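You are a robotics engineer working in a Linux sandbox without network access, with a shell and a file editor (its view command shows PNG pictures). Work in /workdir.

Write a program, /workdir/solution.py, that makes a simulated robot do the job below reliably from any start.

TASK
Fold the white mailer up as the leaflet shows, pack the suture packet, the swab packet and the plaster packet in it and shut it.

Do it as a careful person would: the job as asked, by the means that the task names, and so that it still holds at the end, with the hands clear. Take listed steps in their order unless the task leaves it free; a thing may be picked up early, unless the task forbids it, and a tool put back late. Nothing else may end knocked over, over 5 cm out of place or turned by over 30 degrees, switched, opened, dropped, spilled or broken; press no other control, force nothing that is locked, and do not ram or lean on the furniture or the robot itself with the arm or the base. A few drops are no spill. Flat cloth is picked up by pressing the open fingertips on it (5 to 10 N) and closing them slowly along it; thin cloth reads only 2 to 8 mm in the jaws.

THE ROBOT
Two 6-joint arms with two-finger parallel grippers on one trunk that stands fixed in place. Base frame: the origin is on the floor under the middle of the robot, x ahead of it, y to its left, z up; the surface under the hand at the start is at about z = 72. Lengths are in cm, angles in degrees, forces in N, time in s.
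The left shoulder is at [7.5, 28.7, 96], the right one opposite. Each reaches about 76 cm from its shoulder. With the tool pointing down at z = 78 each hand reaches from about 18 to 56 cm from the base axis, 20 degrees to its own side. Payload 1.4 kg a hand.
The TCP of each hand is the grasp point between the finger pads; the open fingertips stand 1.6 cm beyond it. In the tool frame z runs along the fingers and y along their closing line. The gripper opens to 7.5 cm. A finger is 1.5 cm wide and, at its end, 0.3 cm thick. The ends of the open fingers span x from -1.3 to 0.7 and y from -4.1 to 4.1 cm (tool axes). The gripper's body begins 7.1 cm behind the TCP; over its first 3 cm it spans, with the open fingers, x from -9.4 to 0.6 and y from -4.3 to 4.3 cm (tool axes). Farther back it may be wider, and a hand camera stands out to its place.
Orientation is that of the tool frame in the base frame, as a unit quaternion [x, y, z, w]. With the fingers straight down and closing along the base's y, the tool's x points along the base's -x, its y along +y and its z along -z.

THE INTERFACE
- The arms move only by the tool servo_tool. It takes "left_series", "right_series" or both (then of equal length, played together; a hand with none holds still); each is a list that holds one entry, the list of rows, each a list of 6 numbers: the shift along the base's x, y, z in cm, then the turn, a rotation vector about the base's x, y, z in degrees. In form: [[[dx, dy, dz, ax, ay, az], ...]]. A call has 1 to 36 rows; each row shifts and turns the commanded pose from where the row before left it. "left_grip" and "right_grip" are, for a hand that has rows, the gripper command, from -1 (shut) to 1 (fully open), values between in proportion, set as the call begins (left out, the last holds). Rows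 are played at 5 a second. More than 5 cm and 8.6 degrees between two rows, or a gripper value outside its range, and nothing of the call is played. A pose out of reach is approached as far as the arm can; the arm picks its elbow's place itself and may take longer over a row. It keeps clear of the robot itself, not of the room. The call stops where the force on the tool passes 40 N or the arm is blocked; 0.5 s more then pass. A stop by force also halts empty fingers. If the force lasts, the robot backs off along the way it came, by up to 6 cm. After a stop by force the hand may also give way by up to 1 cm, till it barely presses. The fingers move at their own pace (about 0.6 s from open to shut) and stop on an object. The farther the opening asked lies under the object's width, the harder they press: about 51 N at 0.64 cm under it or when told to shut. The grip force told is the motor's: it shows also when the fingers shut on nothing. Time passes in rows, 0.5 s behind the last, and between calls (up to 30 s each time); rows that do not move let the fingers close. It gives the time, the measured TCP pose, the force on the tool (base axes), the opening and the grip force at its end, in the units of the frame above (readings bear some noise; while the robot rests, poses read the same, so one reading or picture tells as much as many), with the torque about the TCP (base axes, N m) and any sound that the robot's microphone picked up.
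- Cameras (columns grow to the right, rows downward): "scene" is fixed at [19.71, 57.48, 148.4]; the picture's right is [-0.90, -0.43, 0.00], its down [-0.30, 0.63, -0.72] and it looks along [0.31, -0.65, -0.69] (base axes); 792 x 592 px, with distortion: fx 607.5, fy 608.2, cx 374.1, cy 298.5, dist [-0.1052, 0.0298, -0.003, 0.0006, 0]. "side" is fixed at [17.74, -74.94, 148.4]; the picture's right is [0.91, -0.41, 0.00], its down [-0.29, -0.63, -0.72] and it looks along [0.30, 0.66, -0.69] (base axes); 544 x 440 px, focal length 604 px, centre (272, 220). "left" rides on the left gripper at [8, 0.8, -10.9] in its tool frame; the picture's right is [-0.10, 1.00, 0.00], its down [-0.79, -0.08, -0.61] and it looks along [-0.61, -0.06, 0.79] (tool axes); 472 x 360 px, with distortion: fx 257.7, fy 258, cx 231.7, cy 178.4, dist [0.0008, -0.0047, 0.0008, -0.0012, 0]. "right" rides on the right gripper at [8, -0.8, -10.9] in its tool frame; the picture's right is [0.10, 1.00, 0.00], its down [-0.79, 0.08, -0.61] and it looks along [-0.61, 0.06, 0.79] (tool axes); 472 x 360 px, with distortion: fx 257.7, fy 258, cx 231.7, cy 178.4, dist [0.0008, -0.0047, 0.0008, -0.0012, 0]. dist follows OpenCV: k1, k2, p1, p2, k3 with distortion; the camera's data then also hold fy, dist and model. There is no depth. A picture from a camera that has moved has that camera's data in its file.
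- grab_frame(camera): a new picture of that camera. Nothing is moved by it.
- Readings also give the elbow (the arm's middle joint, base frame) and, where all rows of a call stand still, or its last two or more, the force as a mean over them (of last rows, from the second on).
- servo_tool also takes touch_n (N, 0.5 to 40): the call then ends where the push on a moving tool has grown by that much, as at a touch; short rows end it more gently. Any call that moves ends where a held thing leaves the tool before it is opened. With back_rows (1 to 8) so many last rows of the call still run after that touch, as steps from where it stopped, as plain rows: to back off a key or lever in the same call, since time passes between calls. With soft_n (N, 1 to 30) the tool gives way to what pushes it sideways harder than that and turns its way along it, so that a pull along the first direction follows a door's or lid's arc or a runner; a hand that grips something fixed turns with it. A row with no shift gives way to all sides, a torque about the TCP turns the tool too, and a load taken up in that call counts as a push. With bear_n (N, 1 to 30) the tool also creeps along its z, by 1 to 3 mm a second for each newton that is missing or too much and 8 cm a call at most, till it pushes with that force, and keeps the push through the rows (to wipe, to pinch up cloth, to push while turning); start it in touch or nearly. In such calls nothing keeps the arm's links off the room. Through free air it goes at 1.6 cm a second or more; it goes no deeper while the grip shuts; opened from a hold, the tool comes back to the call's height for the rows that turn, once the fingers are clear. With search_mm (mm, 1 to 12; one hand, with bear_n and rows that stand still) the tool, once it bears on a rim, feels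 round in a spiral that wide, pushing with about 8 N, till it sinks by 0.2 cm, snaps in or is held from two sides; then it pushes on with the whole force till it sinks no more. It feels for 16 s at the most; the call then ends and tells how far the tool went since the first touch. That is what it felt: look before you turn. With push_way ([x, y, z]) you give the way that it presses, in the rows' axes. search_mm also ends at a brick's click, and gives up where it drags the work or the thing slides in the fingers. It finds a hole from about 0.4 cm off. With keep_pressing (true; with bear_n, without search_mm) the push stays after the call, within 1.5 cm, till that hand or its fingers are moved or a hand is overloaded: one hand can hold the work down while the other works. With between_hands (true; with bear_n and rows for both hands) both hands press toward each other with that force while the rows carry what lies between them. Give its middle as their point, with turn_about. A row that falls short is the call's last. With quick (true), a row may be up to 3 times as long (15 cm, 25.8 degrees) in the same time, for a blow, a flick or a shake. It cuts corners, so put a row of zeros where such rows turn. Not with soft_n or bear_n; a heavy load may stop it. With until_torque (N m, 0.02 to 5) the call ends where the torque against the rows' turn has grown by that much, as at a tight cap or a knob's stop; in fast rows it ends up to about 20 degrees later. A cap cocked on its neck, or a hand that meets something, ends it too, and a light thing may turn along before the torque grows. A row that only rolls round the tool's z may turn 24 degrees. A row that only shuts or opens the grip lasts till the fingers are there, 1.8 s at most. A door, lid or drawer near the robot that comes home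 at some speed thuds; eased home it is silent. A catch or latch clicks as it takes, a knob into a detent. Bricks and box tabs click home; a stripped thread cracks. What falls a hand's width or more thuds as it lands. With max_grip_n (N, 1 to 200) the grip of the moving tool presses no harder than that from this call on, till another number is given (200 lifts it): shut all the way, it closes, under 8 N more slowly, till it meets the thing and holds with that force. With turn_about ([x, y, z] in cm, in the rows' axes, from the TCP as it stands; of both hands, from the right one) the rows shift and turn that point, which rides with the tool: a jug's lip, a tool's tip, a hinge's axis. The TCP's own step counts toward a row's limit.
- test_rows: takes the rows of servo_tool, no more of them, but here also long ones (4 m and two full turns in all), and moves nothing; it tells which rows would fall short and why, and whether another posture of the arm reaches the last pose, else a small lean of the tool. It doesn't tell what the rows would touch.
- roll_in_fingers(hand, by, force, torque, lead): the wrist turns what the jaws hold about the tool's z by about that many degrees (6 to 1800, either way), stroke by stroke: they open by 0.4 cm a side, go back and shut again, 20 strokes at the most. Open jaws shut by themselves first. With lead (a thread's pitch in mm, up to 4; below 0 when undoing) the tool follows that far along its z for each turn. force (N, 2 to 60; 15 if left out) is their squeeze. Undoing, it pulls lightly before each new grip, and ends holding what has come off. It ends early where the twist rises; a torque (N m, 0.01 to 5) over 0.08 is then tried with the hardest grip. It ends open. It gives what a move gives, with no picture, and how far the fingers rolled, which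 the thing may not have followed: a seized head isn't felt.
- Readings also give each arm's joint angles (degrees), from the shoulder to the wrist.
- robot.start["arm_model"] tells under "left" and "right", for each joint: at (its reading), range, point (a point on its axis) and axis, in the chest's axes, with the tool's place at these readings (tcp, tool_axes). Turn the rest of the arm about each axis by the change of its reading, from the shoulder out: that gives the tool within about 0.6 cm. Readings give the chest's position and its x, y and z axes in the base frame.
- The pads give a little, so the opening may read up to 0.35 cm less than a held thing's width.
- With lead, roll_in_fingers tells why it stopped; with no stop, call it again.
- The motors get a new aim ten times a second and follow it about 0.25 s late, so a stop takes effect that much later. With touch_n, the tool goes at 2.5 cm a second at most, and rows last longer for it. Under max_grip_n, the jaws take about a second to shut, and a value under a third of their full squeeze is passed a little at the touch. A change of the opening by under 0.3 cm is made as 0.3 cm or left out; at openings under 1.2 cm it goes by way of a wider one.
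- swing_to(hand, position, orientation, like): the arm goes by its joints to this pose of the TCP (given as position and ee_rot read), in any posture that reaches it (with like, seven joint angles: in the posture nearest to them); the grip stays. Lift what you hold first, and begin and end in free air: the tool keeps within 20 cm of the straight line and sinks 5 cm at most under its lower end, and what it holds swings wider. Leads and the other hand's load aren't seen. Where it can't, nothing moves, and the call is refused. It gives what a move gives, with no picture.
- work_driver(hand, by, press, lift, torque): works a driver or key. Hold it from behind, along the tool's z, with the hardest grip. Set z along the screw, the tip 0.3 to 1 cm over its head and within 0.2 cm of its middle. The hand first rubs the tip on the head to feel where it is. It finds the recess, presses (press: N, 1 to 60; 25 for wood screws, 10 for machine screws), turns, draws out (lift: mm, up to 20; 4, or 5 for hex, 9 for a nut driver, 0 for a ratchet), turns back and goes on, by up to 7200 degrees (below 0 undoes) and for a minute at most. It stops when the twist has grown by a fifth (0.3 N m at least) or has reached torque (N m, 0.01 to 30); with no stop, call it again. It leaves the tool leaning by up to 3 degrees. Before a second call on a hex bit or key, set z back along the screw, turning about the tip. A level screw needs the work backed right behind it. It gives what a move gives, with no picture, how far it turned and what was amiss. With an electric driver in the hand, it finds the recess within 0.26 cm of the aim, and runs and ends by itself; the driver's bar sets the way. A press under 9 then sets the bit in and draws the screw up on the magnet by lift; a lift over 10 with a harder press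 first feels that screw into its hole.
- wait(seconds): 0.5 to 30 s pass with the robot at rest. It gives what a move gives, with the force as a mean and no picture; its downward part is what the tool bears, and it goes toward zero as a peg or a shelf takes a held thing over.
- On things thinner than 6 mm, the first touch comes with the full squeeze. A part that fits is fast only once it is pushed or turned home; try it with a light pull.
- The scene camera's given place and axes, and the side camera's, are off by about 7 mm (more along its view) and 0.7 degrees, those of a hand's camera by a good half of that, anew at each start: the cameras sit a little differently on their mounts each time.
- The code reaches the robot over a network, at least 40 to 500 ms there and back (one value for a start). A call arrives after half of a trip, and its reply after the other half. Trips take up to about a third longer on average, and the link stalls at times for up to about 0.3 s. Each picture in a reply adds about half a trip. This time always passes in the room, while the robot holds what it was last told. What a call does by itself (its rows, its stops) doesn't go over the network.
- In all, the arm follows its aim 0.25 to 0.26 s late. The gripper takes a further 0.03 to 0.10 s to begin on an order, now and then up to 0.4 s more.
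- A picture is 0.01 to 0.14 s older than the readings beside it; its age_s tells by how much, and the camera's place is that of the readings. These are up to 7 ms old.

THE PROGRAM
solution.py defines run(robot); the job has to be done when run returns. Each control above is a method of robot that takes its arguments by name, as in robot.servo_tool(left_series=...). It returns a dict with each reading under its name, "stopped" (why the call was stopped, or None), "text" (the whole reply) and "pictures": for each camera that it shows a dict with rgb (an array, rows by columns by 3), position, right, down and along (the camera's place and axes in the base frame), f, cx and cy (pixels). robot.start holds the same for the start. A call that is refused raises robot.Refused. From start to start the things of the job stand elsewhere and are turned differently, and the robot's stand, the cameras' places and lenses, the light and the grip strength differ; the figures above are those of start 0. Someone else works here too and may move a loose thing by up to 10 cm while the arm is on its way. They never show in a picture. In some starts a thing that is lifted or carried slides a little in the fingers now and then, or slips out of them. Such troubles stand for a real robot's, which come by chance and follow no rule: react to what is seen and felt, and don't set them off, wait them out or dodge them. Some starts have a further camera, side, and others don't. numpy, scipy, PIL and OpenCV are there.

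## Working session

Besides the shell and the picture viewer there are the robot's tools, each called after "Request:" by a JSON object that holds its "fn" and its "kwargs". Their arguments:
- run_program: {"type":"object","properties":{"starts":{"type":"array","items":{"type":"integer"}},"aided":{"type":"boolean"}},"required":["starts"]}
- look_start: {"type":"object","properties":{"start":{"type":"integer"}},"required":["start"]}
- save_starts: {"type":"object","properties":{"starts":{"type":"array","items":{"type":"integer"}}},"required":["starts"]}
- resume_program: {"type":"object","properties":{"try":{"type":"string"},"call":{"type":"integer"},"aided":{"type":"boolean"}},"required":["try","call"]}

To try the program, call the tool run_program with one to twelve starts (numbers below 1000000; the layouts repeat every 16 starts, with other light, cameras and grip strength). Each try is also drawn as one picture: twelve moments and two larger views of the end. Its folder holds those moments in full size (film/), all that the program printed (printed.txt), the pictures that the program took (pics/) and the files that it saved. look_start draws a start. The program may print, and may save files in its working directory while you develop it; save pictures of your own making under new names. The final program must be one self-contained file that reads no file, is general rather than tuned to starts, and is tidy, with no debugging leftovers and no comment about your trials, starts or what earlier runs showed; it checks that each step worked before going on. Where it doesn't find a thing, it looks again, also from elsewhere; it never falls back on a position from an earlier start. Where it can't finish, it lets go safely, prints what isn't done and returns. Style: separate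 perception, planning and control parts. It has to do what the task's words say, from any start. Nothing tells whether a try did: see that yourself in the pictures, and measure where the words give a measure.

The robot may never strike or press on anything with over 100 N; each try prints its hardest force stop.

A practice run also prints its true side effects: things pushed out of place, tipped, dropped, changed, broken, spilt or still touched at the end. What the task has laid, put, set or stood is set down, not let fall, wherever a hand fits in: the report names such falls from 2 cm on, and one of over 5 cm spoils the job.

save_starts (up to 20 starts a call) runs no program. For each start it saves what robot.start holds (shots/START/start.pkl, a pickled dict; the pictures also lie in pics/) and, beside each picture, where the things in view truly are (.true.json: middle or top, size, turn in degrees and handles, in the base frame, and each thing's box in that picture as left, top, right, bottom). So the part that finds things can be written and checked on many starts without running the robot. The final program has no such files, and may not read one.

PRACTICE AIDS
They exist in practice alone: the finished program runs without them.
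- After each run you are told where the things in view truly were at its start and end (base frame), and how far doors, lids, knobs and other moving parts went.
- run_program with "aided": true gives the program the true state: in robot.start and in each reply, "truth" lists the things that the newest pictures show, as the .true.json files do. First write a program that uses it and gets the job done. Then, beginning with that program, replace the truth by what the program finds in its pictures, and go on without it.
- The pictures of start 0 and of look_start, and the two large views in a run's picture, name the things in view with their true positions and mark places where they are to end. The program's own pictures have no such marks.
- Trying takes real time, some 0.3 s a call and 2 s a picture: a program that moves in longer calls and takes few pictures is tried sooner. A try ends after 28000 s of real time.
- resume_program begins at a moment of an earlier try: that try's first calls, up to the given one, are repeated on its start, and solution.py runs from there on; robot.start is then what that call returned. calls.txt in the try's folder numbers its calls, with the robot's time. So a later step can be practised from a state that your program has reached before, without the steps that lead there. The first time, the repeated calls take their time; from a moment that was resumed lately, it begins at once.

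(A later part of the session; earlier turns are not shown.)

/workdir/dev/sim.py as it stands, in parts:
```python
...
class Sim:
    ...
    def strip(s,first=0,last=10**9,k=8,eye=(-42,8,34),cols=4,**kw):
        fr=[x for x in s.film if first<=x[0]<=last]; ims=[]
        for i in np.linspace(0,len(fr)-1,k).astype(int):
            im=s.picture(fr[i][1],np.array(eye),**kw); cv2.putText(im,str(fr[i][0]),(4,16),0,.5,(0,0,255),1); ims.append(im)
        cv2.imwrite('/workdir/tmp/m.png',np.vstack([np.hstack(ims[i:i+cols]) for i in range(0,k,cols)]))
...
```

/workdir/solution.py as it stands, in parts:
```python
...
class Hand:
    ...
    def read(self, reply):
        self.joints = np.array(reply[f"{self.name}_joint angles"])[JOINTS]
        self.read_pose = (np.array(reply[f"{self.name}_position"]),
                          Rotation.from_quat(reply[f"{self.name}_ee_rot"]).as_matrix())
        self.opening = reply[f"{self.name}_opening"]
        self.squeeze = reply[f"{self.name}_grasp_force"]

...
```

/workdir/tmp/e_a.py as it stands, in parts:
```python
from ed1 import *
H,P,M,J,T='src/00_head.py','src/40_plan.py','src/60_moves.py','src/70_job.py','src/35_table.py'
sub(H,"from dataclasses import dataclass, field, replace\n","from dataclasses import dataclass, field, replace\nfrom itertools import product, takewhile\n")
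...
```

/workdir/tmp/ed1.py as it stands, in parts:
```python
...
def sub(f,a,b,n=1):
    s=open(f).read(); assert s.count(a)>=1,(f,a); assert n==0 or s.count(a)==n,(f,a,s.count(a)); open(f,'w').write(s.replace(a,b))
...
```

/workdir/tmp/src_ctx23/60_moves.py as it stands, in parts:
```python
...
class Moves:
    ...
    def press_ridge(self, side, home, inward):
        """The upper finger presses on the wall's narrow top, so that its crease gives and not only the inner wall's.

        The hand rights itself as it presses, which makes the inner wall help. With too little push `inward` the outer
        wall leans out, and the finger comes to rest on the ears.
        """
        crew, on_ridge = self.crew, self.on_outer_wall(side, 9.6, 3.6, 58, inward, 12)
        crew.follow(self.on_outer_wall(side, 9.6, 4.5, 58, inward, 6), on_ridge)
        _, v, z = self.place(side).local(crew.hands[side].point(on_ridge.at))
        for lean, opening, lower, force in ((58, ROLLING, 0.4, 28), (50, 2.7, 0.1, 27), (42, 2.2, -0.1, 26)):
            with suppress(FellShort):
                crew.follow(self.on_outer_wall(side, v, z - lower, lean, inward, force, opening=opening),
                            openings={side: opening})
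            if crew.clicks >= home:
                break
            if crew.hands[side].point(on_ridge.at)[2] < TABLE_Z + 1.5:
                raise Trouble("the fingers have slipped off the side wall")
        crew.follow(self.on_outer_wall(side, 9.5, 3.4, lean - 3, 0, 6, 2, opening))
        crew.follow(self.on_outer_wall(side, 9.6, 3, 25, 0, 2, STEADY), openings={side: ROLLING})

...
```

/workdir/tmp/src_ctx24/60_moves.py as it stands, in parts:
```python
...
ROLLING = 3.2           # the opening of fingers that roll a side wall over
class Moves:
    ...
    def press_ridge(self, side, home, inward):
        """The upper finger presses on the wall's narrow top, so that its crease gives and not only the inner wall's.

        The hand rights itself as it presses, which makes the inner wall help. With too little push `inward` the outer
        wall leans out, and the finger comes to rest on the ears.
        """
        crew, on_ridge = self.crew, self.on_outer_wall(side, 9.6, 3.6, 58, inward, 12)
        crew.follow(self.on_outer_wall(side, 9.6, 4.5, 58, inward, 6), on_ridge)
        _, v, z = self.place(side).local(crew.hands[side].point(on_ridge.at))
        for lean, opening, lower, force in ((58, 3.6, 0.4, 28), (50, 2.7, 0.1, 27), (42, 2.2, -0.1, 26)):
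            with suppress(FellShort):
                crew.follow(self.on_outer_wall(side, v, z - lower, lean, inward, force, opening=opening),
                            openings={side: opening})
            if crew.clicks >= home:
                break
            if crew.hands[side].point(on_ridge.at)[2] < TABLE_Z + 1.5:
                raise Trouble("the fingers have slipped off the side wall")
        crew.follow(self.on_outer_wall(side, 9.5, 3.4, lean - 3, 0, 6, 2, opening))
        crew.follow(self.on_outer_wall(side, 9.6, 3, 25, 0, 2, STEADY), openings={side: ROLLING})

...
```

```bash
cd /workdir; cat > tmp/ed2.py <<'EOF'
from ed1 import *
sub('src/60_moves.py','((58, 3.6, 0.4, 28), (50, 2.7, 0.1, 27)','((58, ROLLING, 0.4, 28), (50, 2.7, 0.1, 27)')
EOF
PYTHONPATH=tmp python3 tmp/ed2.py; rm -rf tmp/src_ctx24; cp -r src tmp/src_ctx24; python3 build.py; awk 'length>120' solution.py | wc -l; wc -l solution.py
python3 - <<'EOF'
import ast,re,collections
s=open('/workdir/solution.py').read(); t=ast.parse(s)
defs=set()
for n in ast.walk(t):
    if isinstance(n,(ast.FunctionDef,ast.ClassDef)): defs.add(n.name)
for n in t.body:
    if isinstance(n,ast.Assign):
        for x in ast.walk(n):
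            if isinstance(x,ast.Name) and isinstance(x.ctx,ast.Store): defs.add(x.id)
    if isinstance(n,(ast.Import,ast.ImportFrom)):
        for a in n.names: defs.add(a.asname or a.name)
c=collections.Counter(re.findall(r'\w+',s))
print('used once:',[d for d in defs if c[d]<2])
print([l.strip() for l in s.splitlines() if re.search(r'truth|open\(|pickle|trial|debug|\brun \d|start \d|TODO',l)])
EOF
cat src/30_see.py | head -150
```

```text
0
2373 solution.py
used once: ['__call__', 'run']
[]
# ======================================================================================
# Perception: cameras, and the mailer's edges in their pictures
# ======================================================================================

class View:
    """A picture and its camera. A hand's view also keeps the arm's readings."""

    def __init__(self, picture):
        self.rgb = np.asarray(picture["rgb"])
        self.lens = np.array([[picture["f"], 0, picture["cx"]],
                              [0, picture.get("fy", picture["f"]), picture["cy"]], [0, 0, 1]])
        self.distortion = np.array(picture.get("dist", np.zeros(5)), float)
        self.position = self.read_position = np.array(picture["position"], float)
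        self.axes = self.read_axes = unit([picture["right"], picture["down"], picture["along"]])
        self.read_pose = self.joints = self.moving = None
        self.grey = cv2.GaussianBlur(self.rgb.astype(np.float32).mean(2), (0, 0), 0.6)
        dark = cv2.GaussianBlur(self.grey, (0, 0), 2.5) < 0.3 * np.percentile(self.grey, 97)
        self.blocked = cv2.dilate(np.uint8(dark), np.ones((7, 7)))      # where the robot is in the way
        self.hidden = np.zeros_like(self.blocked)                       # ... for certain

    def hide(self, shapes):
        """Marks the pixels behind these convex shapes."""
        for pixels in self.project(shapes):
            cv2.fillConvexPoly(self.hidden, cv2.convexHull(np.int32(pixels)), 1)
        self.hidden = cv2.dilate(self.hidden, np.ones((13, 13)))
        self.blocked |= self.hidden

    def project(self, points):
        local = (points - self.position) @ self.axes.T
        x, y = np.moveaxis(local[..., :2] / np.maximum(local[..., 2:], 0.5), -1, 0)
        k1, k2, p1, p2, _ = self.distortion
        r2 = np.minimum(x * x + y * y, 2)
        scale = 1 + k1 * r2 + k2 * r2 * r2
        bent = np.stack([x * scale + 2 * p1 * x * y + p2 * (r2 + 2 * x * x),
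                         y * scale + 2 * p2 * x * y + p1 * (r2 + 2 * y * y)], -1)
        return bent * np.diag(self.lens)[:2] + self.lens[:2, 2]

    def rays(self, pixels):
        flat = cv2.undistortPoints(np.array(pixels, float).reshape(-1, 1, 2), self.lens, self.distortion)[:, 0]
        return np.c_[flat, np.ones(len(flat))] @ self.axes

    def onto_level(self, pixels, z):
        rays = self.rays(pixels)
        return self.position + rays * (z - self.position[2]) / rays[:, 2:]

    def shows(self, pixels, margin=3):
        return ((pixels >= margin) & (pixels < np.array(self.grey.shape[::-1]) - 1 - margin)).all(-1)

    def move(self, change):
        self.position, self.axes = self.position + change[:3], self.axes @ rotation(change[3:]).T


def sampled(image, pixels, order=1):
    return map_coordinates(image, [pixels[..., 1], pixels[..., 0]], order=order, mode="nearest")


EDGE_SPACING = 0.45


def edge_samples():
    """Points along all outlines of the flat blank: their panel, place and outward direction."""
    names, points, outward = [], [], []
    for name, panel in PANELS.items():
        for a, b in zip(panel.outline, np.roll(panel.outline, -1, 0)):
            length = np.linalg.norm(b - a)
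            for share in (steps(0.3, length - 0.3, EDGE_SPACING) / length if length > 0.9 else []):
                u, v = a + share * (b - a)
                on_notch, on_tab = u < -11.6 and abs(v) < 1.3, abs(v) > 22.4 and 1.7 < abs(u) < 4
                if not on_notch and not on_tab:
                    names.append(name)
                    points.append((u, v, CARD / 2))
                    outward.append(((b - a)[1] / length, (a - b)[0] / length, 0))
    return np.array([list(PANELS).index(name) for name in names]), np.array(points), np.array(outward)


EDGE_PANEL, EDGE_POINT, EDGE_OUTWARD = edge_samples()


def carried_by(crease, name):
    return name == crease or name != "floor" and carried_by(crease, PANELS[name].parent)


CARRIED = np.array([[carried_by(crease, name) for crease in CREASES] for name in PANELS])


def inner_sides(outline):
    """Rows (a, b, c) such that a u + b v + c > 0 within a convex outline."""
    inward = unit(np.roll(outline, -1, 0) - outline) @ [[0, 1], [-1, 0]]
    return np.resize(np.c_[inward, 0.02 - (outline * inward).sum(1)], (10, 3))


INNER_SIDES = np.float32([inner_sides(panel.outline) for panel in PANELS.values()])


def panel_hits(frames, eye, targets):
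    """For each panel and each ray from the eye through a target: at what share of the way they meet (inf: never)."""
    turns, shifts = (np.float32(items) for items in zip(*frames.values()))
    start = np.einsum("pi,pij->pj", np.float32(eye) - shifts, turns)[..., None]
    rays = turns.transpose(0, 2, 1) @ np.float32(targets - eye).T
    share = (np.float32(CARD) * (start[:, 2] > CARD / 2) - start[:, 2]) / (rays[:, 2] + 1e-9)
    spots = start + share[:, None] * rays
    spots[:, 2] = 1
    return np.where((share > 0) & ((INNER_SIDES @ spots).min(1) > 0), share, np.inf)


class Outline:
    """The edges of the mailer that a view should show."""

    def __init__(self, view, mailer, every=1):
        frames = mailer.panel_frames()
        turns, shifts = (np.array(items) for items in zip(*frames.values()))
        points, outward = ((turns[EDGE_PANEL] @ vectors[..., None])[..., 0] for vectors in (EDGE_POINT, EDGE_OUTWARD))
        points, normal = points + shifts[EDGE_PANEL], turns[EDGE_PANEL, :, 2]
        sight = view.position - points
        facing = (unit(sight) * normal).sum(1, keepdims=True)
        normal = normal * np.sign(facing)
        points = points + normal * CARD / 2 * np.minimum(np.abs(facing) / 0.15, 1)
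        pixels = view.project(points)
        keep = every * np.flatnonzero((view.shows(pixels) & (sight @ view.axes[2] < -2))[::every])
        keep = keep[sampled(view.blocked, pixels[keep], 0) == 0]
        hits = panel_hits(frames, view.position, points[keep] - 0.1 * outward[keep])
        hits[EDGE_PANEL[keep], np.arange(len(keep))] = np.inf
        keep = keep[hits.min(0) > 1]
        points, pixels, outward, normal, facing = (values[keep] for values in (points, pixels, outward, normal, facing))
        along = view.project(points + 0.05 * np.cross(normal, outward)) - pixels
        length = np.linalg.norm(along, axis=1) / 0.05 * EDGE_SPACING
        clear, alone = length > 0.7, np.ones(len(keep), bool)
        for beyond in (0.25, 0.6):
            hits = panel_hits(frames, view.position, points + beyond * outward)
            nothing = np.isinf(hits.min(0))
            same_shade = np.abs((turns[hits.argmin(0), :, 2] * normal).sum(1)) > cosd(30)
            clear &= nothing | ~same_shade | (hits.min(0) > 1.04)
            alone &= nothing
        across = along @ [[0, 1], [-1, 0]]
        across *= ((view.project(points + 0.05 * outward) - pixels) * across).sum(1, keepdims=True)
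        self.view, self.panel, self.length = view, EDGE_PANEL[keep][clear], every * length[clear]
        self.points, self.pixels, self.across = points[clear], pixels[clear], unit(across[clear] + 1e-12)
        # Edges of panels that face up are brighter than what is behind them.
        self.lit = (alone & (normal[:, 2] > 0.8) & (np.abs(facing[:, 0]) > 0.15))[clear]

    def weights(self):
        """The length of edge (px) that each point stands for; edges that fall on each other share it."""
        pixels, across, length = np.float32(self.pixels), np.float32(self.across), np.float32(self.length)
        lengthwise = across[:, ::-1] * np.float32([1, -1])
        off, along = (np.abs(pixels @ way.T - (pixels * way).sum(1)) for way in (across, lengthwise))
        overlap = np.maximum(1 - along / np.maximum(length[:, None], length), 0)
        overlap *= np.minimum(length[:, None] / length, 1)
        sharing = (overlap * np.clip(2 - off / 2, 0, 1) * (across @ across.T) ** 2).sum(0)
        return np.minimum(length, 10) / np.maximum(sharing, 1)
```

```bash
cd /workdir; for r in 164 165 168; do grep -n -B8 -A3 "not in the fingers" runs/072_start$r/log.txt | cut -c1-170 | head -16; echo; done; grep -n -B7 -A8 "pack" runs/072_start164/printed.txt | head -5
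```

```text
60-54 MARK creasing an inner wall
61-54 MARK laying the mailer straight
62-54 MARK moving the plaster packet aside
63-55 t108 swing<look_from box 41.7 7.5 23 |  | r [-2.6 32.6  9.1] F[5 2 0] op7.5
64-56 t0 look<look_from box 41.7 7.5 23 | 
65-57 t110 follow<approach box 41.7 7.5 23 |  | r [-1.1 31.2  4.3] F[ 5  0 -1] op7.5
66-58 t112 follow<take_packet box 41.7 7.5 23 |  | r [-0.5 31.2  2.3] F[ 7  0 -6] op7.5
67-59 t118 grip<take_packet box 41.7 7.5 23 |  | r [ 0.2 30.8  2.3] F[ 3  1 -4] op0.0
68:59 TROUBLE the plaster packet is not in the fingers
69-60 t119 follow<back_off box 41.7 7.5 23 |  | r [ 0.6 31.1  1.6] F[-1 -1 -1] op2.5
70-61 t121 follow<back_off box 41.7 7.5 23 |  | r [-0.7 31.1  5.1] F[-5 -2  1] op2.5
71-62 t123 follow<back_off box 41.7 7.5 23 |  | r [-0.6 31.1 13.8] F[0 1 2] op2.5

60-54 MARK creasing an inner wall
61-54 MARK laying the mailer straight
62-54 MARK moving the suture packet aside
63-55 t108 swing<look_from box 42.2 -15.1 16 |  | l [ 3.8 43.3  9.2] F[-3  2  1] op7.5
64-56 t0 look<look_from box 42.2 -15.1 16 | 
65-57 t110 follow<approach box 42.2 -15.1 16 |  | l [ 3.  42.2  3.9] F[-1 -1 -2] op7.5
66-58 t112 follow<take_packet box 42.2 -15.1 16 |  | l [ 2.8 41.8  2.1] F[  3  -2 -14] op7.5
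67-59 t118 grip<take_packet box 42.2 -15.1 16 |  | l [ 4.9 40.8  2.1] F[ 1 -1 -9] op0.7 g6
68:59 TROUBLE the suture packet is not in the fingers
69-60 t120 follow<back_off box 42.2 -15.1 16 |  | l [ 4.4 40.9  1.3] F[ 2 -1 -4] op3.1
70-61 t122 follow<back_off box 42.2 -15.1 16 |  | l [ 5.4 41.5  5.3] F[0 1 1] op3.2
71-62 t124 follow<back_off box 42.2 -15.1 16 |  | l [ 5.6 41.5 14.2] F[0 1 2] op3.2

1:packing the plaster packet: the plaster packet is not in the fingers
2-DONE
```

Request:
{"fn": "run_program", "kwargs": {"starts": [176,177,178,179,180,181,182,183,184,185,186,187], "aided": false}}

```text
start 176: the program ran to its end; ended at 1568 s after 649 calls; force stops 0; side effects: none; picture: runs/073_start176/film.png
truly, at the start (base frame, cm): white mailer middle [43.9, -9.8, 72.1], turned -96.0 degrees; suture packet middle [37.3, 21.8, 72.8], turned -168.0 degrees; white mailer inside top [44.3, -9.9, 72.3], turned -96.0 degrees; swab packet middle [52.5, 19.5, 72.8], turned -168.0 degrees; plaster packet middle [55.4, -38.9, 72.8], turned -78.0 degrees; white mailer left front ear middle [36.9, 2.4, 72.1], turned to -0.0 degrees (shut 90.0, open 0.0); white mailer left inner wall middle [46.1, 9.5, 72.1], turned to 0.0 degrees (shut 90.0, open 0.0); white mailer left wall top middle [45.7, 6.1, 72.1], turned to 0.0 degrees (shut 90.0, open 0.0); white mailer right front ear middle [34.3, -20.2, 72.1], turned to -0.0 degrees (shut 90.0, open 0.0); white mailer front wall middle [35.5, -8.9, 72.1], turned to 0.0 degrees (shut 90.0, open 0.0); white mailer left outer wall middle [45.4, 2.6, 72.1], turned to -0.0 degrees (shut 90.0, open 0.0); white mailer right outer wall middle [42.5, -22.3, 72.1], turned to -0.0 degrees (shut 90.0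, open 0.0); white mailer right wall top middle [42.1, -25.7, 72.1], turned to 0.0 degrees (shut 90.0, open 0.0); white mailer right inner wall middle [41.8, -29.1, 72.1], turned to 0.0 degrees (shut 90.0, open 0.0); white mailer left back ear middle [53.6, 0.5, 72.1], turned to 0.0 degrees (shut 90.0, open 0.0); white mailer right back ear middle [51.0, -22.1, 72.1], turned to 0.0 degrees (shut 90.0, open 0.0)
truly, at the end (base frame, cm): white mailer middle [63.9, -3.7, 72.1], turned -82.0 degrees; suture packet middle [65.3, -7.2, 73.1], turned 98.0 degrees; white mailer inside top [64.3, -3.7, 72.3], turned -82.0 degrees; swab packet middle [64.8, -8.6, 74.7], turned 98.0 degrees; plaster packet middle [64.4, -7.4, 76.3], turned 98.0 degrees; suture hank middle [38.8, 41.1, 75.7], turned -90.0 degrees; suture hank middle [38.8, 44.1, 75.7], turned -90.0 degrees; suture hank middle [38.8, 47.1, 75.7], turned -90.0 degrees; suture hank middle [38.8, 50.1, 75.7], turned -90.0 degrees; hank block middle [38.8, 48.5, 73.4], turned -90.0 degrees; domed lid middle [53.3, 50.0, 75.5], turned -90.0 degrees; white mailer right front ear middle [62.2, -13.1, 75.2], turned to 89.5 degrees (shut 90.0, open 0.0); white mailer tuck flap middle [61.5, -4.1, 86.7], turned to 78.9 degrees (shut 90.0, open 0.0)
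truly, parts that move: white mailer left front ear turns from 90 (shut) to 0 (open) degrees: -0 at the start, -0 to 157.7 on the way, 89.5 at the end; white mailer left inner wall turns from 90 (shut) to 0 (open) degrees: 0 at the start, 0 to 101.3 on the way, 97.9 at the end; white mailer left wall top turns from 90 (shut) to 0 (open) degrees: 0 at the start, -5.4 to 98.2 on the way, 81.4 at the end; white mailer right front ear turns from 90 (shut) to 0 (open) degrees: -0 at the start, -0 to 163.8 on the way, 89.5 at the end; white mailer front wall turns from 90 (shut) to 0 (open) degrees: 0 at the start, 0 to 132.5 on the way, 89.4 at the end; white mailer left outer wall turns from 90 (shut) to 0 (open) degrees: -0 at the start, -1.7 to 90.4 on the way, 89.6 at the end; white mailer right outer wall turns from 90 (shut) to 0 (open) degrees: -0 at the start, -3.4 to 90.4 on the way, 89.6 at the end; white mailer right wall top turns from 90 (shut) to 0 (open) degrees: 0 at the start, -5.4 to 97.5 on the way, 93.8 at the end
folding a wing in: a hand fell short in row 1 (row 1: the arm can't take that pose from this posture; short by 0.0 cm and 3.0 degrees)
shutting the lid: the lid does not come down
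shutting the lid: the lid does not come down
laying the mailer straight: the front wall is not between the fingers
laying the mailer straight: the front wall is not between the fingers
laying the mailer straight: the front wall is not between the fingers
laying the mailer straight: the front wall is not between the fingers
laying the mailer straight: the front wall is not between the fingers
laying the mailer straight: no hand reaches the front wall
laying the mailer straight: no hand reaches the front wall
laying the mailer straight: no hand reaches the front wall
laying the mailer straight: no hand reaches the front wall
laying the mailer straight: no hand reaches the front wall
laying the mailer straight: no hand reaches the front wall
laying the mailer straight: no hand reaches the front wall
laying the mailer straight: no hand reaches the front wall
laying the mailer straight: no hand reaches the front wall
laying the mailer straight: no hand reaches the front wall
laying the mailer straight: no hand reaches the front wall
laying the mailer straight: no hand reaches the front wall
laying the mailer straight: no hand reaches the front wall
laying the mailer straight: no hand reaches the front wall
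laying the mailer straight: no hand reaches the front wall
laying the mailer straight: no hand reaches the front wall
laying the mailer straight: no hand reaches the front wall
laying the mailer straight: no hand reaches the front wall
laying the mailer straight: no hand reaches the front wall
Not done: laying the mailer straight, and what comes after it.

start 177: the program ran to its end; ended at 1409 s after 493 calls; force stops 0; side effects: none; picture: runs/073_start177/film.png
truly, at the start (base frame, cm): white mailer middle [38.6, -18.8, 72.1], turned -83.0 degrees; suture packet middle [59.6, 19.8, 72.8], turned -78.0 degrees; white mailer inside top [39.0, -18.8, 72.3], turned -83.0 degrees; swab packet middle [58.6, 2.9, 72.8], turned 59.0 degrees; plaster packet middle [53.3, -44.8, 72.8], turned -49.0 degrees; suture hank middle [33.8, 45.1, 75.7], turned -90.0 degrees; suture hank middle [33.8, 42.1, 75.7], turned -90.0 degrees; suture hank middle [33.8, 48.1, 75.7], turned -90.0 degrees; suture hank middle [33.8, 39.1, 75.7], turned -90.0 degrees; suture hank middle [33.8, 51.1, 75.7], turned -90.0 degrees; suture hank middle [33.8, 36.1, 75.7], turned -90.0 degrees; hank block middle [33.8, 43.5, 73.4], turned -90.0 degrees; domed lid middle [48.3, 45.0, 75.5], turned -90.0 degrees; white mailer right wall top middle [40.5, -34.7, 72.1], turned to 0.0 degrees (shut 90.0, open 0.0); white mailer right outer wall middle [40.1, -31.2, 72.1], turned to -0.0 degrees (shut 90.0, open 0.0); white mailer right inner wall middle [40.9, -38.1, 72.1], turned to 0.0 degrees (shut 90.0, open 0.0)
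truly, at the end (base frame, cm): white mailer middle [41.8, 0.0, 72.1], turned -89.0 degrees; suture packet middle [44.0, 1.0, 73.1], turned -91.0 degrees; white mailer inside top [42.2, 0.0, 72.3], turned -89.0 degrees; swab packet middle [43.8, 0.5, 74.7], turned -90.0 degrees; plaster packet middle [43.3, -0.2, 76.3], turned 87.0 degrees; suture hank middle [33.8, 36.1, 75.7], turned -90.0 degrees; suture hank middle [33.8, 39.1, 75.7], turned -90.0 degrees; suture hank middle [33.8, 42.1, 75.7], turned -90.0 degrees; suture hank middle [33.8, 45.1, 75.7], turned -90.0 degrees; suture hank middle [33.8, 48.1, 75.7], turned -90.0 degrees; hank block middle [33.8, 43.5, 73.4], turned -90.0 degrees; suture hank middle [33.8, 51.1, 75.7], turned -90.0 degrees; domed lid middle [48.3, 45.0, 75.5], turned -90.0 degrees; white mailer right wall top middle [41.9, -9.0, 78.4], turned to 93.8 degrees (shut 90.0, open 0.0); white mailer left wall top middle [41.7, 9.0, 78.5], turned to 83.1 degrees (shut 90.0, open 0.0); white mailer right front ear middle [38.8, -9.1, 75.2], turned to 89.5 degrees (shut 90.0, open 0.0)
truly, parts that move: white mailer right wall top turns from 90 (shut) to 0 (open) degrees: 0 at the start, -5.4 to 98 on the way, 93.8 at the end; white mailer right outer wall turns from 90 (shut) to 0 (open) degrees: -0 at the start, -2.8 to 90.4 on the way, 89.6 at the end; white mailer right inner wall turns from 90 (shut) to 0 (open) degrees: 0 at the start, 0 to 112 on the way, 85.6 at the end; white mailer right front ear turns from 90 (shut) to 0 (open) degrees: -0 at the start, -3.1 to 162.9 on the way, 89.5 at the end; white mailer left inner wall turns from 90 (shut) to 0 (open) degrees: 0 at the start, 0 to 110.9 on the way, 96.2 at the end; white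 mailer left wall top turns from 90 (shut) to 0 (open) degrees: 0 at the start, -5.5 to 98.2 on the way, 83.1 at the end; white mailer left outer wall turns from 90 (shut) to 0 (open) degrees: -0 at the start, -1.7 to 90.4 on the way, 89.6 at the end; white mailer left back ear turns from 90 (shut) to 0 (open) degrees: 0 at the start, -11 to 139.6 on the way, 89.5 at the end
The mailer is folded, packed and shut.

start 178: the program ran to its end; ended at 1293 s after 486 calls; force stops 0; side effects: none; picture: runs/073_start178/film.png
truly, at the start (base frame, cm): white mailer middle [34.4, 11.7, 72.1], turned -78.0 degrees; suture packet middle [40.5, 43.8, 72.8], turned 6.0 degrees; white mailer inside top [34.8, 11.7, 72.3], turned -78.0 degrees; swab packet middle [51.6, 38.7, 72.8], turned -119.0 degrees; plaster packet middle [37.2, -29.3, 72.8], turned -15.0 degrees; white mailer right front ear middle [28.6, -1.2, 72.1], turned to -0.0 degrees (shut 90.0, open 0.0); white mailer left inner wall middle [30.3, 30.6, 72.1], turned to 0.0 degrees (shut 90.0, open 0.0); white mailer left wall top middle [31.1, 27.3, 72.1], turned to 0.0 degrees (shut 90.0, open 0.0); white mailer right outer wall middle [37.0, -0.6, 72.1], turned to -0.0 degrees (shut 90.0, open 0.0); white mailer left back ear middle [40.2, 24.5, 72.1], turned to 0.0 degrees (shut 90.0, open 0.0); white mailer left outer wall middle [31.8, 23.9, 72.1], turned to -0.0 degrees (shut 90.0, open 0.0); white mailer front wall middle [26.1, 9.9, 72.1], turned to -0.0 degrees (shut 90.0, open 0.0); white mailer right wall top middle [37.8, -4.0, 72.1], turned to 0.0 degrees (shut 90.0, open 0.0); white mailer right inner wall middle [38.5, -7.3, 72.1], turned to 0.0 degrees (shut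 90.0, open 0.0); suture hank middle [33.8, 51.1, 75.7], turned -90.0 degrees; white mailer left lid wing middle [48.8, 25.5, 72.1], turned to 0.0 degrees (shut 90.0, open 0.0)
truly, at the end (base frame, cm): white mailer middle [40.8, 0.8, 72.1], turned -91.0 degrees; suture packet middle [43.0, 0.4, 73.1], turned -91.0 degrees; swab packet middle [42.6, 1.0, 74.7], turned 86.0 degrees; plaster packet middle [42.0, 0.1, 76.3], turned 88.0 degrees; suture hank middle [33.8, 51.1, 75.7], turned -90.0 degrees; suture hank middle [33.8, 54.1, 75.7], turned -90.0 degrees; suture hank middle [33.8, 57.1, 75.7], turned -90.0 degrees; white mailer left wall top middle [41.0, 9.8, 78.5], turned to 81.3 degrees (shut 90.0, open 0.0); white mailer right wall top middle [40.6, -8.2, 78.5], turned to 81.9 degrees (shut 90.0, open 0.0); white mailer left front ear middle [37.9, 9.9, 75.2], turned to 89.5 degrees (shut 90.0, open 0.0); white mailer left outer wall middle [41.0, 10.1, 75.3], turned to 89.6 degrees (shut 90.0, open 0.0); white mailer left inner wall middle [41.0, 9.4, 75.5], turned to 98.0 degrees (shut 90.0, open 0.0); white mailer right outer wall middle [40.5, -8.6, 75.3], turned to 89.6 degrees (shut 90.0, open 0.0); suture hank middle [33.8, 60.1, 75.7], turned -90.0 degrees; white mailer left lid wing middle [41.1, 8.8, 75.9], turned to 93.4 degrees (shut 90.0, open 0.0); white mailer right inner wall middle [40.6, -7.9, 75.4], turned to 97.4 degrees (shut 90.0, open 0.0)
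truly, parts that move: white mailer right front ear turns from 90 (shut) to 0 (open) degrees: -0 at the start, -0 to 163 on the way, 89.5 at the end; white mailer left inner wall turns from 90 (shut) to 0 (open) degrees: 0 at the start, 0 to 109.9 on the way, 98 at the end; white mailer left wall top turns from 90 (shut) to 0 (open) degrees: 0 at the start, -5.3 to 98.2 on the way, 81.3 at the end; white mailer right outer wall turns from 90 (shut) to 0 (open) degrees: -0 at the start, -3 to 90.4 on the way, 89.6 at the end; white mailer left back ear turns from 90 (shut) to 0 (open) degrees: 0 at the start, -12.6 to 140.8 on the way, 89.5 at the end; white mailer left outer wall turns from 90 (shut) to 0 (open) degrees: -0 at the start, -1.6 to 90.4 on the way, 89.6 at the end; white mailer front wall turns from 90 (shut) to 0 (open) degrees: -0 at the start, -0 to 131.7 on the way, 89.2 at the end; white mailer right wall top turns from 90 (shut) to 0 (open) degrees: 0 at the start, -5.3 to 84.6 on the way, 81.9 at the end
The mailer is folded, packed and shut.

start 179: the program ran to its end; ended at 1281 s after 484 calls; force stops 1, the hardest at 40 N; side effects: none; picture: runs/073_start179/film.png
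truly, at the start (base frame, cm): white mailer middle [35.3, 5.6, 72.1], turned -92.0 degrees; suture packet middle [37.5, 37.2, 72.8], turned 17.0 degrees; white mailer inside top [35.7, 5.6, 72.3], turned -92.0 degrees; swab packet middle [58.9, 28.5, 72.8], turned -123.0 degrees; plaster packet middle [42.7, -40.2, 72.8], turned -45.0 degrees; white mailer left inner wall middle [35.9, 25.0, 72.1], turned to 0.0 degrees (shut 90.0, open 0.0); white mailer left wall top middle [35.8, 21.6, 72.1], turned to 0.0 degrees (shut 90.0, open 0.0); white mailer left outer wall middle [35.7, 18.1, 72.1], turned to -0.0 degrees (shut 90.0, open 0.0); white mailer left front ear middle [27.3, 17.2, 72.1], turned to -0.0 degrees (shut 90.0, open 0.0); white mailer right front ear middle [26.6, -5.5, 72.1], turned to -0.0 degrees (shut 90.0, open 0.0); white mailer left back ear middle [44.1, 16.7, 72.1], turned to 0.0 degrees (shut 90.0, open 0.0); white mailer front wall middle [26.8, 5.9, 72.1], turned to -0.0 degrees (shut 90.0, open 0.0); white mailer right outer wall middle [34.9, -6.9, 72.1], turned to -0.0 degrees (shut 90.0, open 0.0); suture hank middle [33.8, 46.1, 75.7], turned -90.0 degrees; white mailer right wall top middle [34.8, -10.4, 72.1], turned to 0.0 degrees (shut 90.0, open 0.0); white mailer right inner wall middle [34.7, -13.8, 72.1], turned to 0.0 degrees (shut 90.0, open 0.0)
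truly, at the end (base frame, cm): white mailer middle [40.6, 0.0, 72.1], turned -92.0 degrees; suture packet middle [42.7, 0.2, 73.1], turned -93.0 degrees; white mailer inside top [41.0, 0.0, 72.3], turned -92.0 degrees; swab packet middle [42.1, 0.3, 74.7], turned 88.0 degrees; plaster packet middle [42.1, -0.4, 76.3], turned 88.0 degrees; suture hank middle [33.8, 46.1, 75.7], turned -90.0 degrees; suture hank middle [33.8, 49.1, 75.7], turned -90.0 degrees; suture hank middle [33.8, 52.1, 75.7], turned -90.0 degrees; suture hank middle [33.8, 55.1, 75.7], turned -90.0 degrees; white mailer left wall top middle [40.9, 9.0, 78.5], turned to 80.6 degrees (shut 90.0, open 0.0); hank block middle [33.8, 53.5, 73.4], turned -90.0 degrees; white mailer right wall top middle [40.3, -9.0, 78.4], turned to 93.0 degrees (shut 90.0, open 0.0); white mailer left front ear middle [37.8, 9.1, 75.2], turned to 89.5 degrees (shut 90.0, open 0.0); suture hank middle [33.8, 58.1, 75.7], turned -90.0 degrees; white mailer left outer wall middle [40.9, 9.3, 75.3], turned to 89.6 degrees (shut 90.0, open 0.0); white mailer right front ear middle [37.3, -8.9, 75.2], turned to 89.5 degrees (shut 90.0, open 0.0)
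truly, parts that move: white mailer left inner wall turns from 90 (shut) to 0 (open) degrees: 0 at the start, 0 to 106.4 on the way, 98.6 at the end; white mailer left wall top turns from 90 (shut) to 0 (open) degrees: 0 at the start, -5.1 to 99.5 on the way, 80.6 at the end; white mailer left outer wall turns from 90 (shut) to 0 (open) degrees: -0 at the start, -1.2 to 90.4 on the way, 89.6 at the end; white mailer left front ear turns from 90 (shut) to 0 (open) degrees: -0 at the start, -9.8 to 157.8 on the way, 89.5 at the end; white mailer right front ear turns from 90 (shut) to 0 (open) degrees: -0 at the start, -9.8 to 164.7 on the way, 89.5 at the end; white mailer left back ear turns from 90 (shut) to 0 (open) degrees: 0 at the start, -11.2 to 134.9 on the way, 89.5 at the end; white mailer front wall turns from 90 (shut) to 0 (open) degrees: -0 at the start, -0 to 139.7 on the way, 89.2 at the end; white mailer right outer wall turns from 90 (shut) to 0 (open) degrees: -0 at the start, -3.2 to 90.4 on the way, 89.6 at the end
The mailer is folded, packed and shut.

start 180: the program ran to its end; ended at 878 s after 312 calls; force stops 0; side effects: none; picture: runs/073_start180/film.png
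truly, at the start (base frame, cm): white mailer middle [50.7, -14.5, 72.1], turned 94.0 degrees; suture packet middle [48.2, 27.9, 72.8], turned 141.0 degrees; white mailer inside top [50.3, -14.5, 72.3], turned 94.0 degrees; swab packet middle [56.6, 14.3, 72.8], turned -147.0 degrees; plaster packet middle [36.8, -46.1, 72.8], turned -140.0 degrees; white mailer left lid wing middle [34.4, -26.0, 72.1], turned to 0.0 degrees (shut 90.0, open 0.0); white mailer lid middle [33.7, -15.5, 72.1], turned to -0.0 degrees (shut 90.0, open 0.0); white mailer tuck flap middle [25.7, -16.0, 72.1], turned to -0.0 degrees (shut 90.0, open 0.0); white mailer left back ear middle [43.0, -26.3, 72.1], turned to 0.0 degrees (shut 90.0, open 0.0); white mailer back wall middle [42.1, -15.0, 72.1], turned to -0.0 degrees (shut 90.0, open 0.0); white mailer right lid wing middle [33.1, -5.0, 72.1], turned to 0.0 degrees (shut 90.0, open 0.0); white mailer left outer wall middle [51.5, -26.9, 72.1], turned to -0.0 degrees (shut 90.0, open 0.0); white mailer left wall top middle [51.7, -30.4, 72.1], turned to 0.0 degrees (shut 90.0, open 0.0); white mailer right back ear middle [41.5, -3.6, 72.1], turned to 0.0 degrees (shut 90.0, open 0.0); white mailer left inner wall middle [51.9, -33.8, 72.1], turned to 0.0 degrees (shut 90.0, open 0.0); white mailer right inner wall middle [49.4, 4.9, 72.1], turned to 0.0 degrees (shut 90.0, open 0.0)
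truly, at the end (base frame, cm): white mailer middle [53.6, 0.2, 72.2], turned 91.0 degrees; suture packet middle [56.4, 30.2, 72.8], turned -179.0 degrees; white mailer inside top [53.2, 0.2, 72.3], turned 91.0 degrees; swab packet middle [53.1, 37.5, 72.8], turned -179.0 degrees; plaster packet middle [36.8, -46.1, 72.8], turned -140.0 degrees; hank block middle [28.8, 43.5, 73.4], turned -90.0 degrees; domed lid middle [43.3, 45.0, 75.5], turned -90.0 degrees; white mailer left lid wing middle [36.8, -10.6, 72.2], turned to 0.0 degrees (shut 90.0, open 0.0); white mailer right lid wing middle [36.4, 10.4, 72.2], turned to 0.0 degrees (shut 90.0, open 0.0); white mailer left back ear middle [45.4, -11.3, 72.2], turned to 0.1 degrees (shut 90.0, open 0.0); white mailer right back ear middle [45.0, 11.4, 72.2], turned to 0.1 degrees (shut 90.0, open 0.0); white mailer right inner wall middle [53.2, 19.6, 72.2], turned to 0.0 degrees (shut 90.0, open 0.0); white mailer left inner wall middle [54.0, -19.2, 72.2], turned to -0.0 degrees (shut 90.0, open 0.0); white mailer right wall top middle [53.3, 16.2, 72.2], turned to -0.0 degrees (shut 90.0, open 0.0); white mailer left wall top middle [53.9, -15.8, 72.2], turned to -0.0 degrees (shut 90.0, open 0.0); white mailer right outer wall middle [53.4, 12.7, 72.2], turned to 0.0 degrees (shut 90.0, open 0.0)
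truly, parts that move: white mailer left lid wing turns from 90 (shut) to 0 (open) degrees: 0 at the start, 0 to 0 on the way, 0 at the end; white mailer lid turns from 90 (shut) to 0 (open) degrees: -0 at the start, -0 to -0 on the way, 0 at the end; white mailer tuck flap turns from 90 (shut) to 0 (open) degrees: -0 at the start, -0 to -0 on the way, 0 at the end; white mailer left back ear turns from 90 (shut) to 0 (open) degrees: 0 at the start, 0 to 0.1 on the way, 0.1 at the end; white mailer back wall turns from 90 (shut) to 0 (open) degrees: -0 at the start, -0 to -0 on the way, -0 at the end; white mailer right lid wing turns from 90 (shut) to 0 (open) degrees: 0 at the start, 0 to 0 on the way, 0 at the end; white mailer left outer wall turns from 90 (shut) to 0 (open) degrees: -0 at the start, -0 to -0 on the way, 0 at the end; white mailer left wall top turns from 90 (shut) to 0 (open) degrees: 0 at the start, 0 to 0 on the way, -0 at the end
laying the mailer straight: the right hand can't reach [49.  1. 85.]
Not done: laying the mailer straight, and what comes after it.

start 181: the program ran to its end; ended at 1934 s after 857 calls; force stops 6, the hardest at 45 N; side effects: none; picture: runs/073_start181/film.png
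truly, at the start (base frame, cm): white mailer middle [40.7, 7.5, 72.1], turned -67.0 degrees; suture packet middle [37.7, 42.0, 72.8], turned -28.0 degrees; white mailer inside top [41.1, 7.7, 72.3], turned -67.0 degrees; swab packet middle [54.5, 36.7, 72.8], turned -62.0 degrees; plaster packet middle [52.9, -21.1, 72.8], turned -138.0 degrees; white mailer left inner wall middle [33.1, 25.3, 72.1], turned to 0.0 degrees (shut 90.0, open 0.0); white mailer front wall middle [32.8, 4.1, 72.1], turned to 0.0 degrees (shut 90.0, open 0.0); white mailer right front ear middle [37.4, -6.3, 72.1], turned to -0.0 degrees (shut 90.0, open 0.0); white mailer left wall top middle [34.4, 22.2, 72.1], turned to 0.0 degrees (shut 90.0, open 0.0); white mailer left back ear middle [43.9, 21.3, 72.1], turned to 0.0 degrees (shut 90.0, open 0.0); white mailer left outer wall middle [35.8, 19.0, 72.1], turned to -0.0 degrees (shut 90.0, open 0.0); white mailer left lid wing middle [52.1, 23.8, 72.1], turned to 0.0 degrees (shut 90.0, open 0.0); suture hank middle [28.8, 51.1, 75.7], turned -90.0 degrees; white mailer left front ear middle [28.5, 14.6, 72.1], turned to -0.0 degrees (shut 90.0, open 0.0); white mailer right outer wall middle [45.6, -4.0, 72.1], turned to -0.0 degrees (shut 90.0, open 0.0); white mailer right wall top middle [47.0, -7.2, 72.1], turned to 0.0 degrees (shut 90.0, open 0.0)
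truly, at the end (base frame, cm): white mailer middle [42.7, 0.5, 72.1], turned -83.0 degrees; suture packet middle [37.7, 42.0, 72.8], turned -28.0 degrees; white mailer inside top [43.1, 0.5, 72.3], turned -83.0 degrees; swab packet middle [54.5, 36.7, 72.8], turned -62.0 degrees; plaster packet middle [55.0, -26.6, 72.8], turned 179.0 degrees; suture hank middle [28.8, 51.1, 75.7], turned -90.0 degrees; suture hank middle [28.8, 54.1, 75.7], turned -90.0 degrees; white mailer left inner wall middle [40.4, 19.7, 72.9], turned to 14.3 degrees (shut 90.0, open 0.0); white mailer left lid wing middle [48.1, 11.7, 83.6], turned to -1.4 degrees (shut 90.0, open 0.0); suture hank middle [28.8, 57.1, 75.7], turned -90.0 degrees; white mailer right wall top middle [44.2, -12.7, 77.4], turned to 46.1 degrees (shut 90.0, open 0.0); white mailer left wall top middle [40.8, 16.4, 72.2], turned to -0.5 degrees (shut 90.0, open 0.0); white mailer left front ear middle [38.0, 9.8, 75.4], turned to 71.1 degrees (shut 90.0, open 0.0); white mailer right inner wall middle [43.9, -9.7, 78.3], turned to 72.3 degrees (shut 90.0, open 0.0); white mailer left outer wall middle [41.2, 12.9, 72.2], turned to 0.0 degrees (shut 90.0, open 0.0); white mailer right front ear middle [40.3, -8.9, 75.4], turned to 88.3 degrees (shut 90.0, open 0.0)
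truly, parts that move: white mailer left inner wall turns from 90 (shut) to 0 (open) degrees: 0 at the start, -0.2 to 51.7 on the way, 14.3 at the end; white mailer front wall turns from 90 (shut) to 0 (open) degrees: 0 at the start, 0 to 138.6 on the way, 82.9 at the end; white mailer right front ear turns from 90 (shut) to 0 (open) degrees: -0 at the start, -7.6 to 164 on the way, 88.3 at the end; white mailer left wall top turns from 90 (shut) to 0 (open) degrees: 0 at the start, -5.5 to 0.4 on the way, -0.5 at the end; white mailer left back ear turns from 90 (shut) to 0 (open) degrees: 0 at the start, -11.8 to 148.1 on the way, 83.1 at the end; white mailer left outer wall turns from 90 (shut) to 0 (open) degrees: -0 at the start, -1.7 to 2.3 on the way, 0 at the end; white mailer left lid wing turns from 90 (shut) to 0 (open) degrees: 0 at the start, -13.4 to 0.6 on the way, -1.4 at the end; white mailer left front ear turns from 90 (shut) to 0 (open) degrees: -0 at the start, -7.6 to 161.9 on the way, 71.1 at the end
locking a side wall: the fingers have slipped off the side wall
Not done: locking a side wall, and what comes after it.

start 182: the program ran to its end; ended at 1283 s after 506 calls; force stops 0; side effects: none; picture: runs/073_start182/film.png
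truly, at the start (base frame, cm): white mailer middle [45.1, -14.3, 72.1], turned -153.0 degrees; suture packet middle [40.0, 10.7, 72.8], turned 24.0 degrees; white mailer inside top [45.3, -14.6, 72.3], turned -153.0 degrees; swab packet middle [53.5, 21.8, 72.8], turned -125.0 degrees; plaster packet middle [38.5, -48.3, 72.8], turned 135.0 degrees; suture hank middle [38.8, 45.1, 75.7], turned -90.0 degrees; suture hank middle [38.8, 48.1, 75.7], turned -90.0 degrees; suture hank middle [38.8, 42.1, 75.7], turned -90.0 degrees; suture hank middle [38.8, 51.1, 75.7], turned -90.0 degrees; suture hank middle [38.8, 39.1, 75.7], turned -90.0 degrees; suture hank middle [38.8, 36.1, 75.7], turned -90.0 degrees; hank block middle [38.8, 43.5, 73.4], turned -90.0 degrees; domed lid middle [53.3, 45.0, 75.5], turned -90.0 degrees; white mailer right wall top middle [30.9, -21.7, 72.1], turned to -0.0 degrees (shut 90.0, open 0.0); white mailer right inner wall middle [27.9, -23.2, 72.1], turned to -0.0 degrees (shut 90.0, open 0.0); white mailer right outer wall middle [34.0, -20.0, 72.1], turned to -0.0 degrees (shut 90.0, open 0.0)
truly, at the end (base frame, cm): white mailer middle [40.3, -0.8, 72.1], turned -91.0 degrees; white mailer inside top [40.7, -0.8, 72.3], turned -91.0 degrees; swab packet middle [42.0, 0.2, 74.7], turned 89.0 degrees; plaster packet middle [41.1, -1.0, 76.3], turned -92.0 degrees; suture hank middle [38.8, 36.1, 75.7], turned -90.0 degrees; suture hank middle [38.8, 39.1, 75.7], turned -90.0 degrees; suture hank middle [38.8, 42.1, 75.7], turned -90.0 degrees; suture hank middle [38.8, 45.1, 75.7], turned -90.0 degrees; suture hank middle [38.8, 48.1, 75.7], turned -90.0 degrees; hank block middle [38.8, 43.5, 73.4], turned -90.0 degrees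; suture hank middle [38.8, 51.1, 75.7], turned -90.0 degrees; white mailer right wall top middle [40.1, -9.8, 78.5], turned to 85.1 degrees (shut 90.0, open 0.0); white mailer right front ear middle [37.1, -9.7, 75.2], turned to 89.5 degrees (shut 90.0, open 0.0); white mailer left wall top middle [40.4, 8.2, 78.5], turned to 81.6 degrees (shut 90.0, open 0.0); white mailer right outer wall middle [40.1, -10.1, 75.3], turned to 89.6 degrees (shut 90.0, open 0.0); white mailer right inner wall middle [40.1, -9.4, 75.4], turned to 94.2 degrees (shut 90.0, open 0.0)
truly, parts that move: white mailer right wall top turns from 90 (shut) to 0 (open) degrees: -0 at the start, -5.4 to 98.1 on the way, 85.1 at the end; white mailer right inner wall turns from 90 (shut) to 0 (open) degrees: -0 at the start, -0.1 to 111.3 on the way, 94.2 at the end; white mailer right outer wall turns from 90 (shut) to 0 (open) degrees: -0 at the start, -2.6 to 90.4 on the way, 89.6 at the end; white mailer right back ear turns from 90 (shut) to 0 (open) degrees: 0 at the start, -12.4 to 146.8 on the way, 89.5 at the end; white mailer right lid wing turns from 90 (shut) to 0 (open) degrees: 0 at the start, 0 to 172 on the way, 92.1 at the end; white mailer front wall turns from 90 (shut) to 0 (open) degrees: 0 at the start, 0 to 135.8 on the way, 89.2 at the end; white mailer left front ear turns from 90 (shut) to 0 (open) degrees: -0 at the start, -2.7 to 158 on the way, 89.5 at the end; white mailer left outer wall turns from 90 (shut) to 0 (open) degrees: -0 at the start, -1.6 to 90.4 on the way, 89.6 at the end
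The mailer is folded, packed and shut.

start 183: the program ran to its end; ended at 1522 s after 662 calls; force stops 0; side effects: none; picture: runs/073_start183/film.png
truly, at the start (base frame, cm): white mailer middle [38.3, -6.4, 72.1], turned -110.0 degrees; suture packet middle [30.8, 24.3, 72.8], turned 155.0 degrees; white mailer inside top [38.7, -6.6, 72.3], turned -110.0 degrees; swab packet middle [50.4, 27.7, 72.8], turned 53.0 degrees; plaster packet middle [54.0, -43.2, 72.8], turned -11.0 degrees; white mailer left front ear middle [34.2, 7.1, 72.1], turned to -0.0 degrees (shut 90.0, open 0.0); white mailer left outer wall middle [42.5, 5.3, 72.1], turned to -0.0 degrees (shut 90.0, open 0.0); white mailer left wall top middle [43.7, 8.6, 72.1], turned to 0.0 degrees (shut 90.0, open 0.0); white mailer left inner wall middle [44.8, 11.9, 72.1], turned to 0.0 degrees (shut 90.0, open 0.0); white mailer front wall middle [30.3, -3.6, 72.1], turned to 0.0 degrees (shut 90.0, open 0.0); white mailer right front ear middle [26.6, -14.3, 72.1], turned to -0.0 degrees (shut 90.0, open 0.0); white mailer right outer wall middle [34.1, -18.2, 72.1], turned to -0.0 degrees (shut 90.0, open 0.0); white mailer right wall top middle [33.0, -21.5, 72.1], turned to 0.0 degrees (shut 90.0, open 0.0); white mailer left back ear middle [50.0, 1.5, 72.1], turned to 0.0 degrees (shut 90.0, open 0.0); white mailer right inner wall middle [31.8, -24.7, 72.1], turned to 0.0 degrees (shut 90.0, open 0.0); white mailer right back ear middle [42.4, -20.0, 72.1], turned to 0.0 degrees (shut 90.0, open 0.0)
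truly, at the end (base frame, cm): white mailer middle [65.2, 6.3, 72.1], turned -95.0 degrees; suture packet middle [64.9, 2.6, 73.1], turned 85.0 degrees; white mailer inside top [65.6, 6.2, 72.3], turned -95.0 degrees; swab packet middle [64.5, 1.4, 74.7], turned -94.0 degrees; plaster packet middle [64.9, 2.8, 76.3], turned 86.0 degrees; suture hank middle [28.8, 41.1, 75.7], turned -90.0 degrees; suture hank middle [28.8, 44.1, 75.7], turned -90.0 degrees; suture hank middle [28.8, 47.1, 75.7], turned -90.0 degrees; suture hank middle [28.8, 50.1, 75.7], turned -90.0 degrees; hank block middle [28.8, 48.5, 73.4], turned -90.0 degrees; suture hank middle [28.8, 53.1, 75.7], turned -90.0 degrees; domed lid middle [43.3, 50.0, 75.5], turned -90.0 degrees; suture hank middle [28.8, 56.1, 75.7], turned -90.0 degrees; white mailer tuck flap middle [62.8, 6.4, 86.7], turned to 80.6 degrees (shut 90.0, open 0.0); white mailer left lid wing middle [66.6, 14.3, 81.9], turned to 91.6 degrees (shut 90.0, open 0.0); white mailer left wall top middle [65.9, 15.2, 78.5], turned to 81.2 degrees (shut 90.0, open 0.0)
truly, parts that move: white mailer left front ear turns from 90 (shut) to 0 (open) degrees: -0 at the start, -1.4 to 159 on the way, 89.5 at the end; white mailer left outer wall turns from 90 (shut) to 0 (open) degrees: -0 at the start, -1.6 to 90.4 on the way, 89.6 at the end; white mailer left wall top turns from 90 (shut) to 0 (open) degrees: 0 at the start, -5.4 to 98.3 on the way, 81.2 at the end; white mailer left inner wall turns from 90 (shut) to 0 (open) degrees: 0 at the start, 0 to 108.4 on the way, 98.1 at the end; white mailer front wall turns from 90 (shut) to 0 (open) degrees: 0 at the start, 0 to 134.4 on the way, 89.6 at the end; white mailer right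 front ear turns from 90 (shut) to 0 (open) degrees: -0 at the start, -1.4 to 167 on the way, 89.5 at the end; white mailer right outer wall turns from 90 (shut) to 0 (open) degrees: -0 at the start, -2.8 to 90.4 on the way, 89.6 at the end; white mailer right wall top turns from 90 (shut) to 0 (open) degrees: 0 at the start, -5.2 to 98.1 on the way, 93.6 at the end
packing the suture packet: the suture packet is not in the fingers
shutting the lid: the lid does not come down
shutting the lid: the lid does not come down
laying the mailer straight: the front wall is not between the fingers
laying the mailer straight: the front wall is not between the fingers
laying the mailer straight: the front wall is not between the fingers
laying the mailer straight: the front wall is not between the fingers
laying the mailer straight: the front wall is not between the fingers
laying the mailer straight: the front wall is not between the fingers
laying the mailer straight: no hand reaches the front wall
laying the mailer straight: the front wall is not between the fingers
laying the mailer straight: no hand reaches the front wall
laying the mailer straight: no hand reaches the front wall
laying the mailer straight: no hand reaches the front wall
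laying the mailer straight: no hand reaches the front wall
laying the mailer straight: no hand reaches the front wall
laying the mailer straight: no hand reaches the front wall
laying the mailer straight: no hand reaches the front wall
laying the mailer straight: no hand reaches the front wall
laying the mailer straight: no hand reaches the front wall
laying the mailer straight: no hand reaches the front wall
laying the mailer straight: no hand reaches the front wall
laying the mailer straight: no hand reaches the front wall
laying the mailer straight: no hand reaches the front wall
laying the mailer straight: no hand reaches the front wall
laying the mailer straight: no hand reaches the front wall
laying the mailer straight: no hand reaches the front wall
Not done: laying the mailer straight, and what comes after it.

start 184: the program ran to its end; ended at 1284 s after 522 calls; force stops 0; side effects: none; picture: runs/073_start184/film.png
truly, at the start (base frame, cm): white mailer middle [42.1, -14.9, 72.1], turned -74.0 degrees; suture packet middle [33.6, 25.2, 72.8], turned -100.0 degrees; white mailer inside top [42.5, -14.8, 72.3], turned -74.0 degrees; swab packet middle [52.8, 10.4, 72.8], turned -84.0 degrees; plaster packet middle [39.6, -47.2, 72.8], turned 67.0 degrees; white mailer right front ear middle [37.2, -28.2, 72.1], turned to -0.0 degrees (shut 90.0, open 0.0); white mailer front wall middle [33.9, -17.3, 72.1], turned to 0.0 degrees (shut 90.0, open 0.0); white mailer left inner wall middle [36.8, 3.7, 72.1], turned to -0.0 degrees (shut 90.0, open 0.0); white mailer right outer wall middle [45.6, -27.0, 72.1], turned to -0.0 degrees (shut 90.0, open 0.0); white mailer left wall top middle [37.7, 0.4, 72.1], turned to -0.0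 degrees (shut 90.0, open 0.0); white mailer left front ear middle [30.9, -6.3, 72.1], turned to -0.0 degrees (shut 90.0, open 0.0); white mailer right wall top middle [46.5, -30.3, 72.1], turned to -0.0 degrees (shut 90.0, open 0.0); white mailer left outer wall middle [38.7, -2.9, 72.1], turned to -0.0 degrees (shut 90.0, open 0.0); white mailer right inner wall middle [47.5, -33.6, 72.1], turned to -0.0 degrees (shut 90.0, open 0.0); white mailer right back ear middle [53.4, -23.6, 72.2], turned to -0.0 degrees (shut 90.0, open 0.0); white mailer back wall middle [50.4, -12.6, 72.2], turned to 0.0 degrees (shut 90.0, open 0.0)
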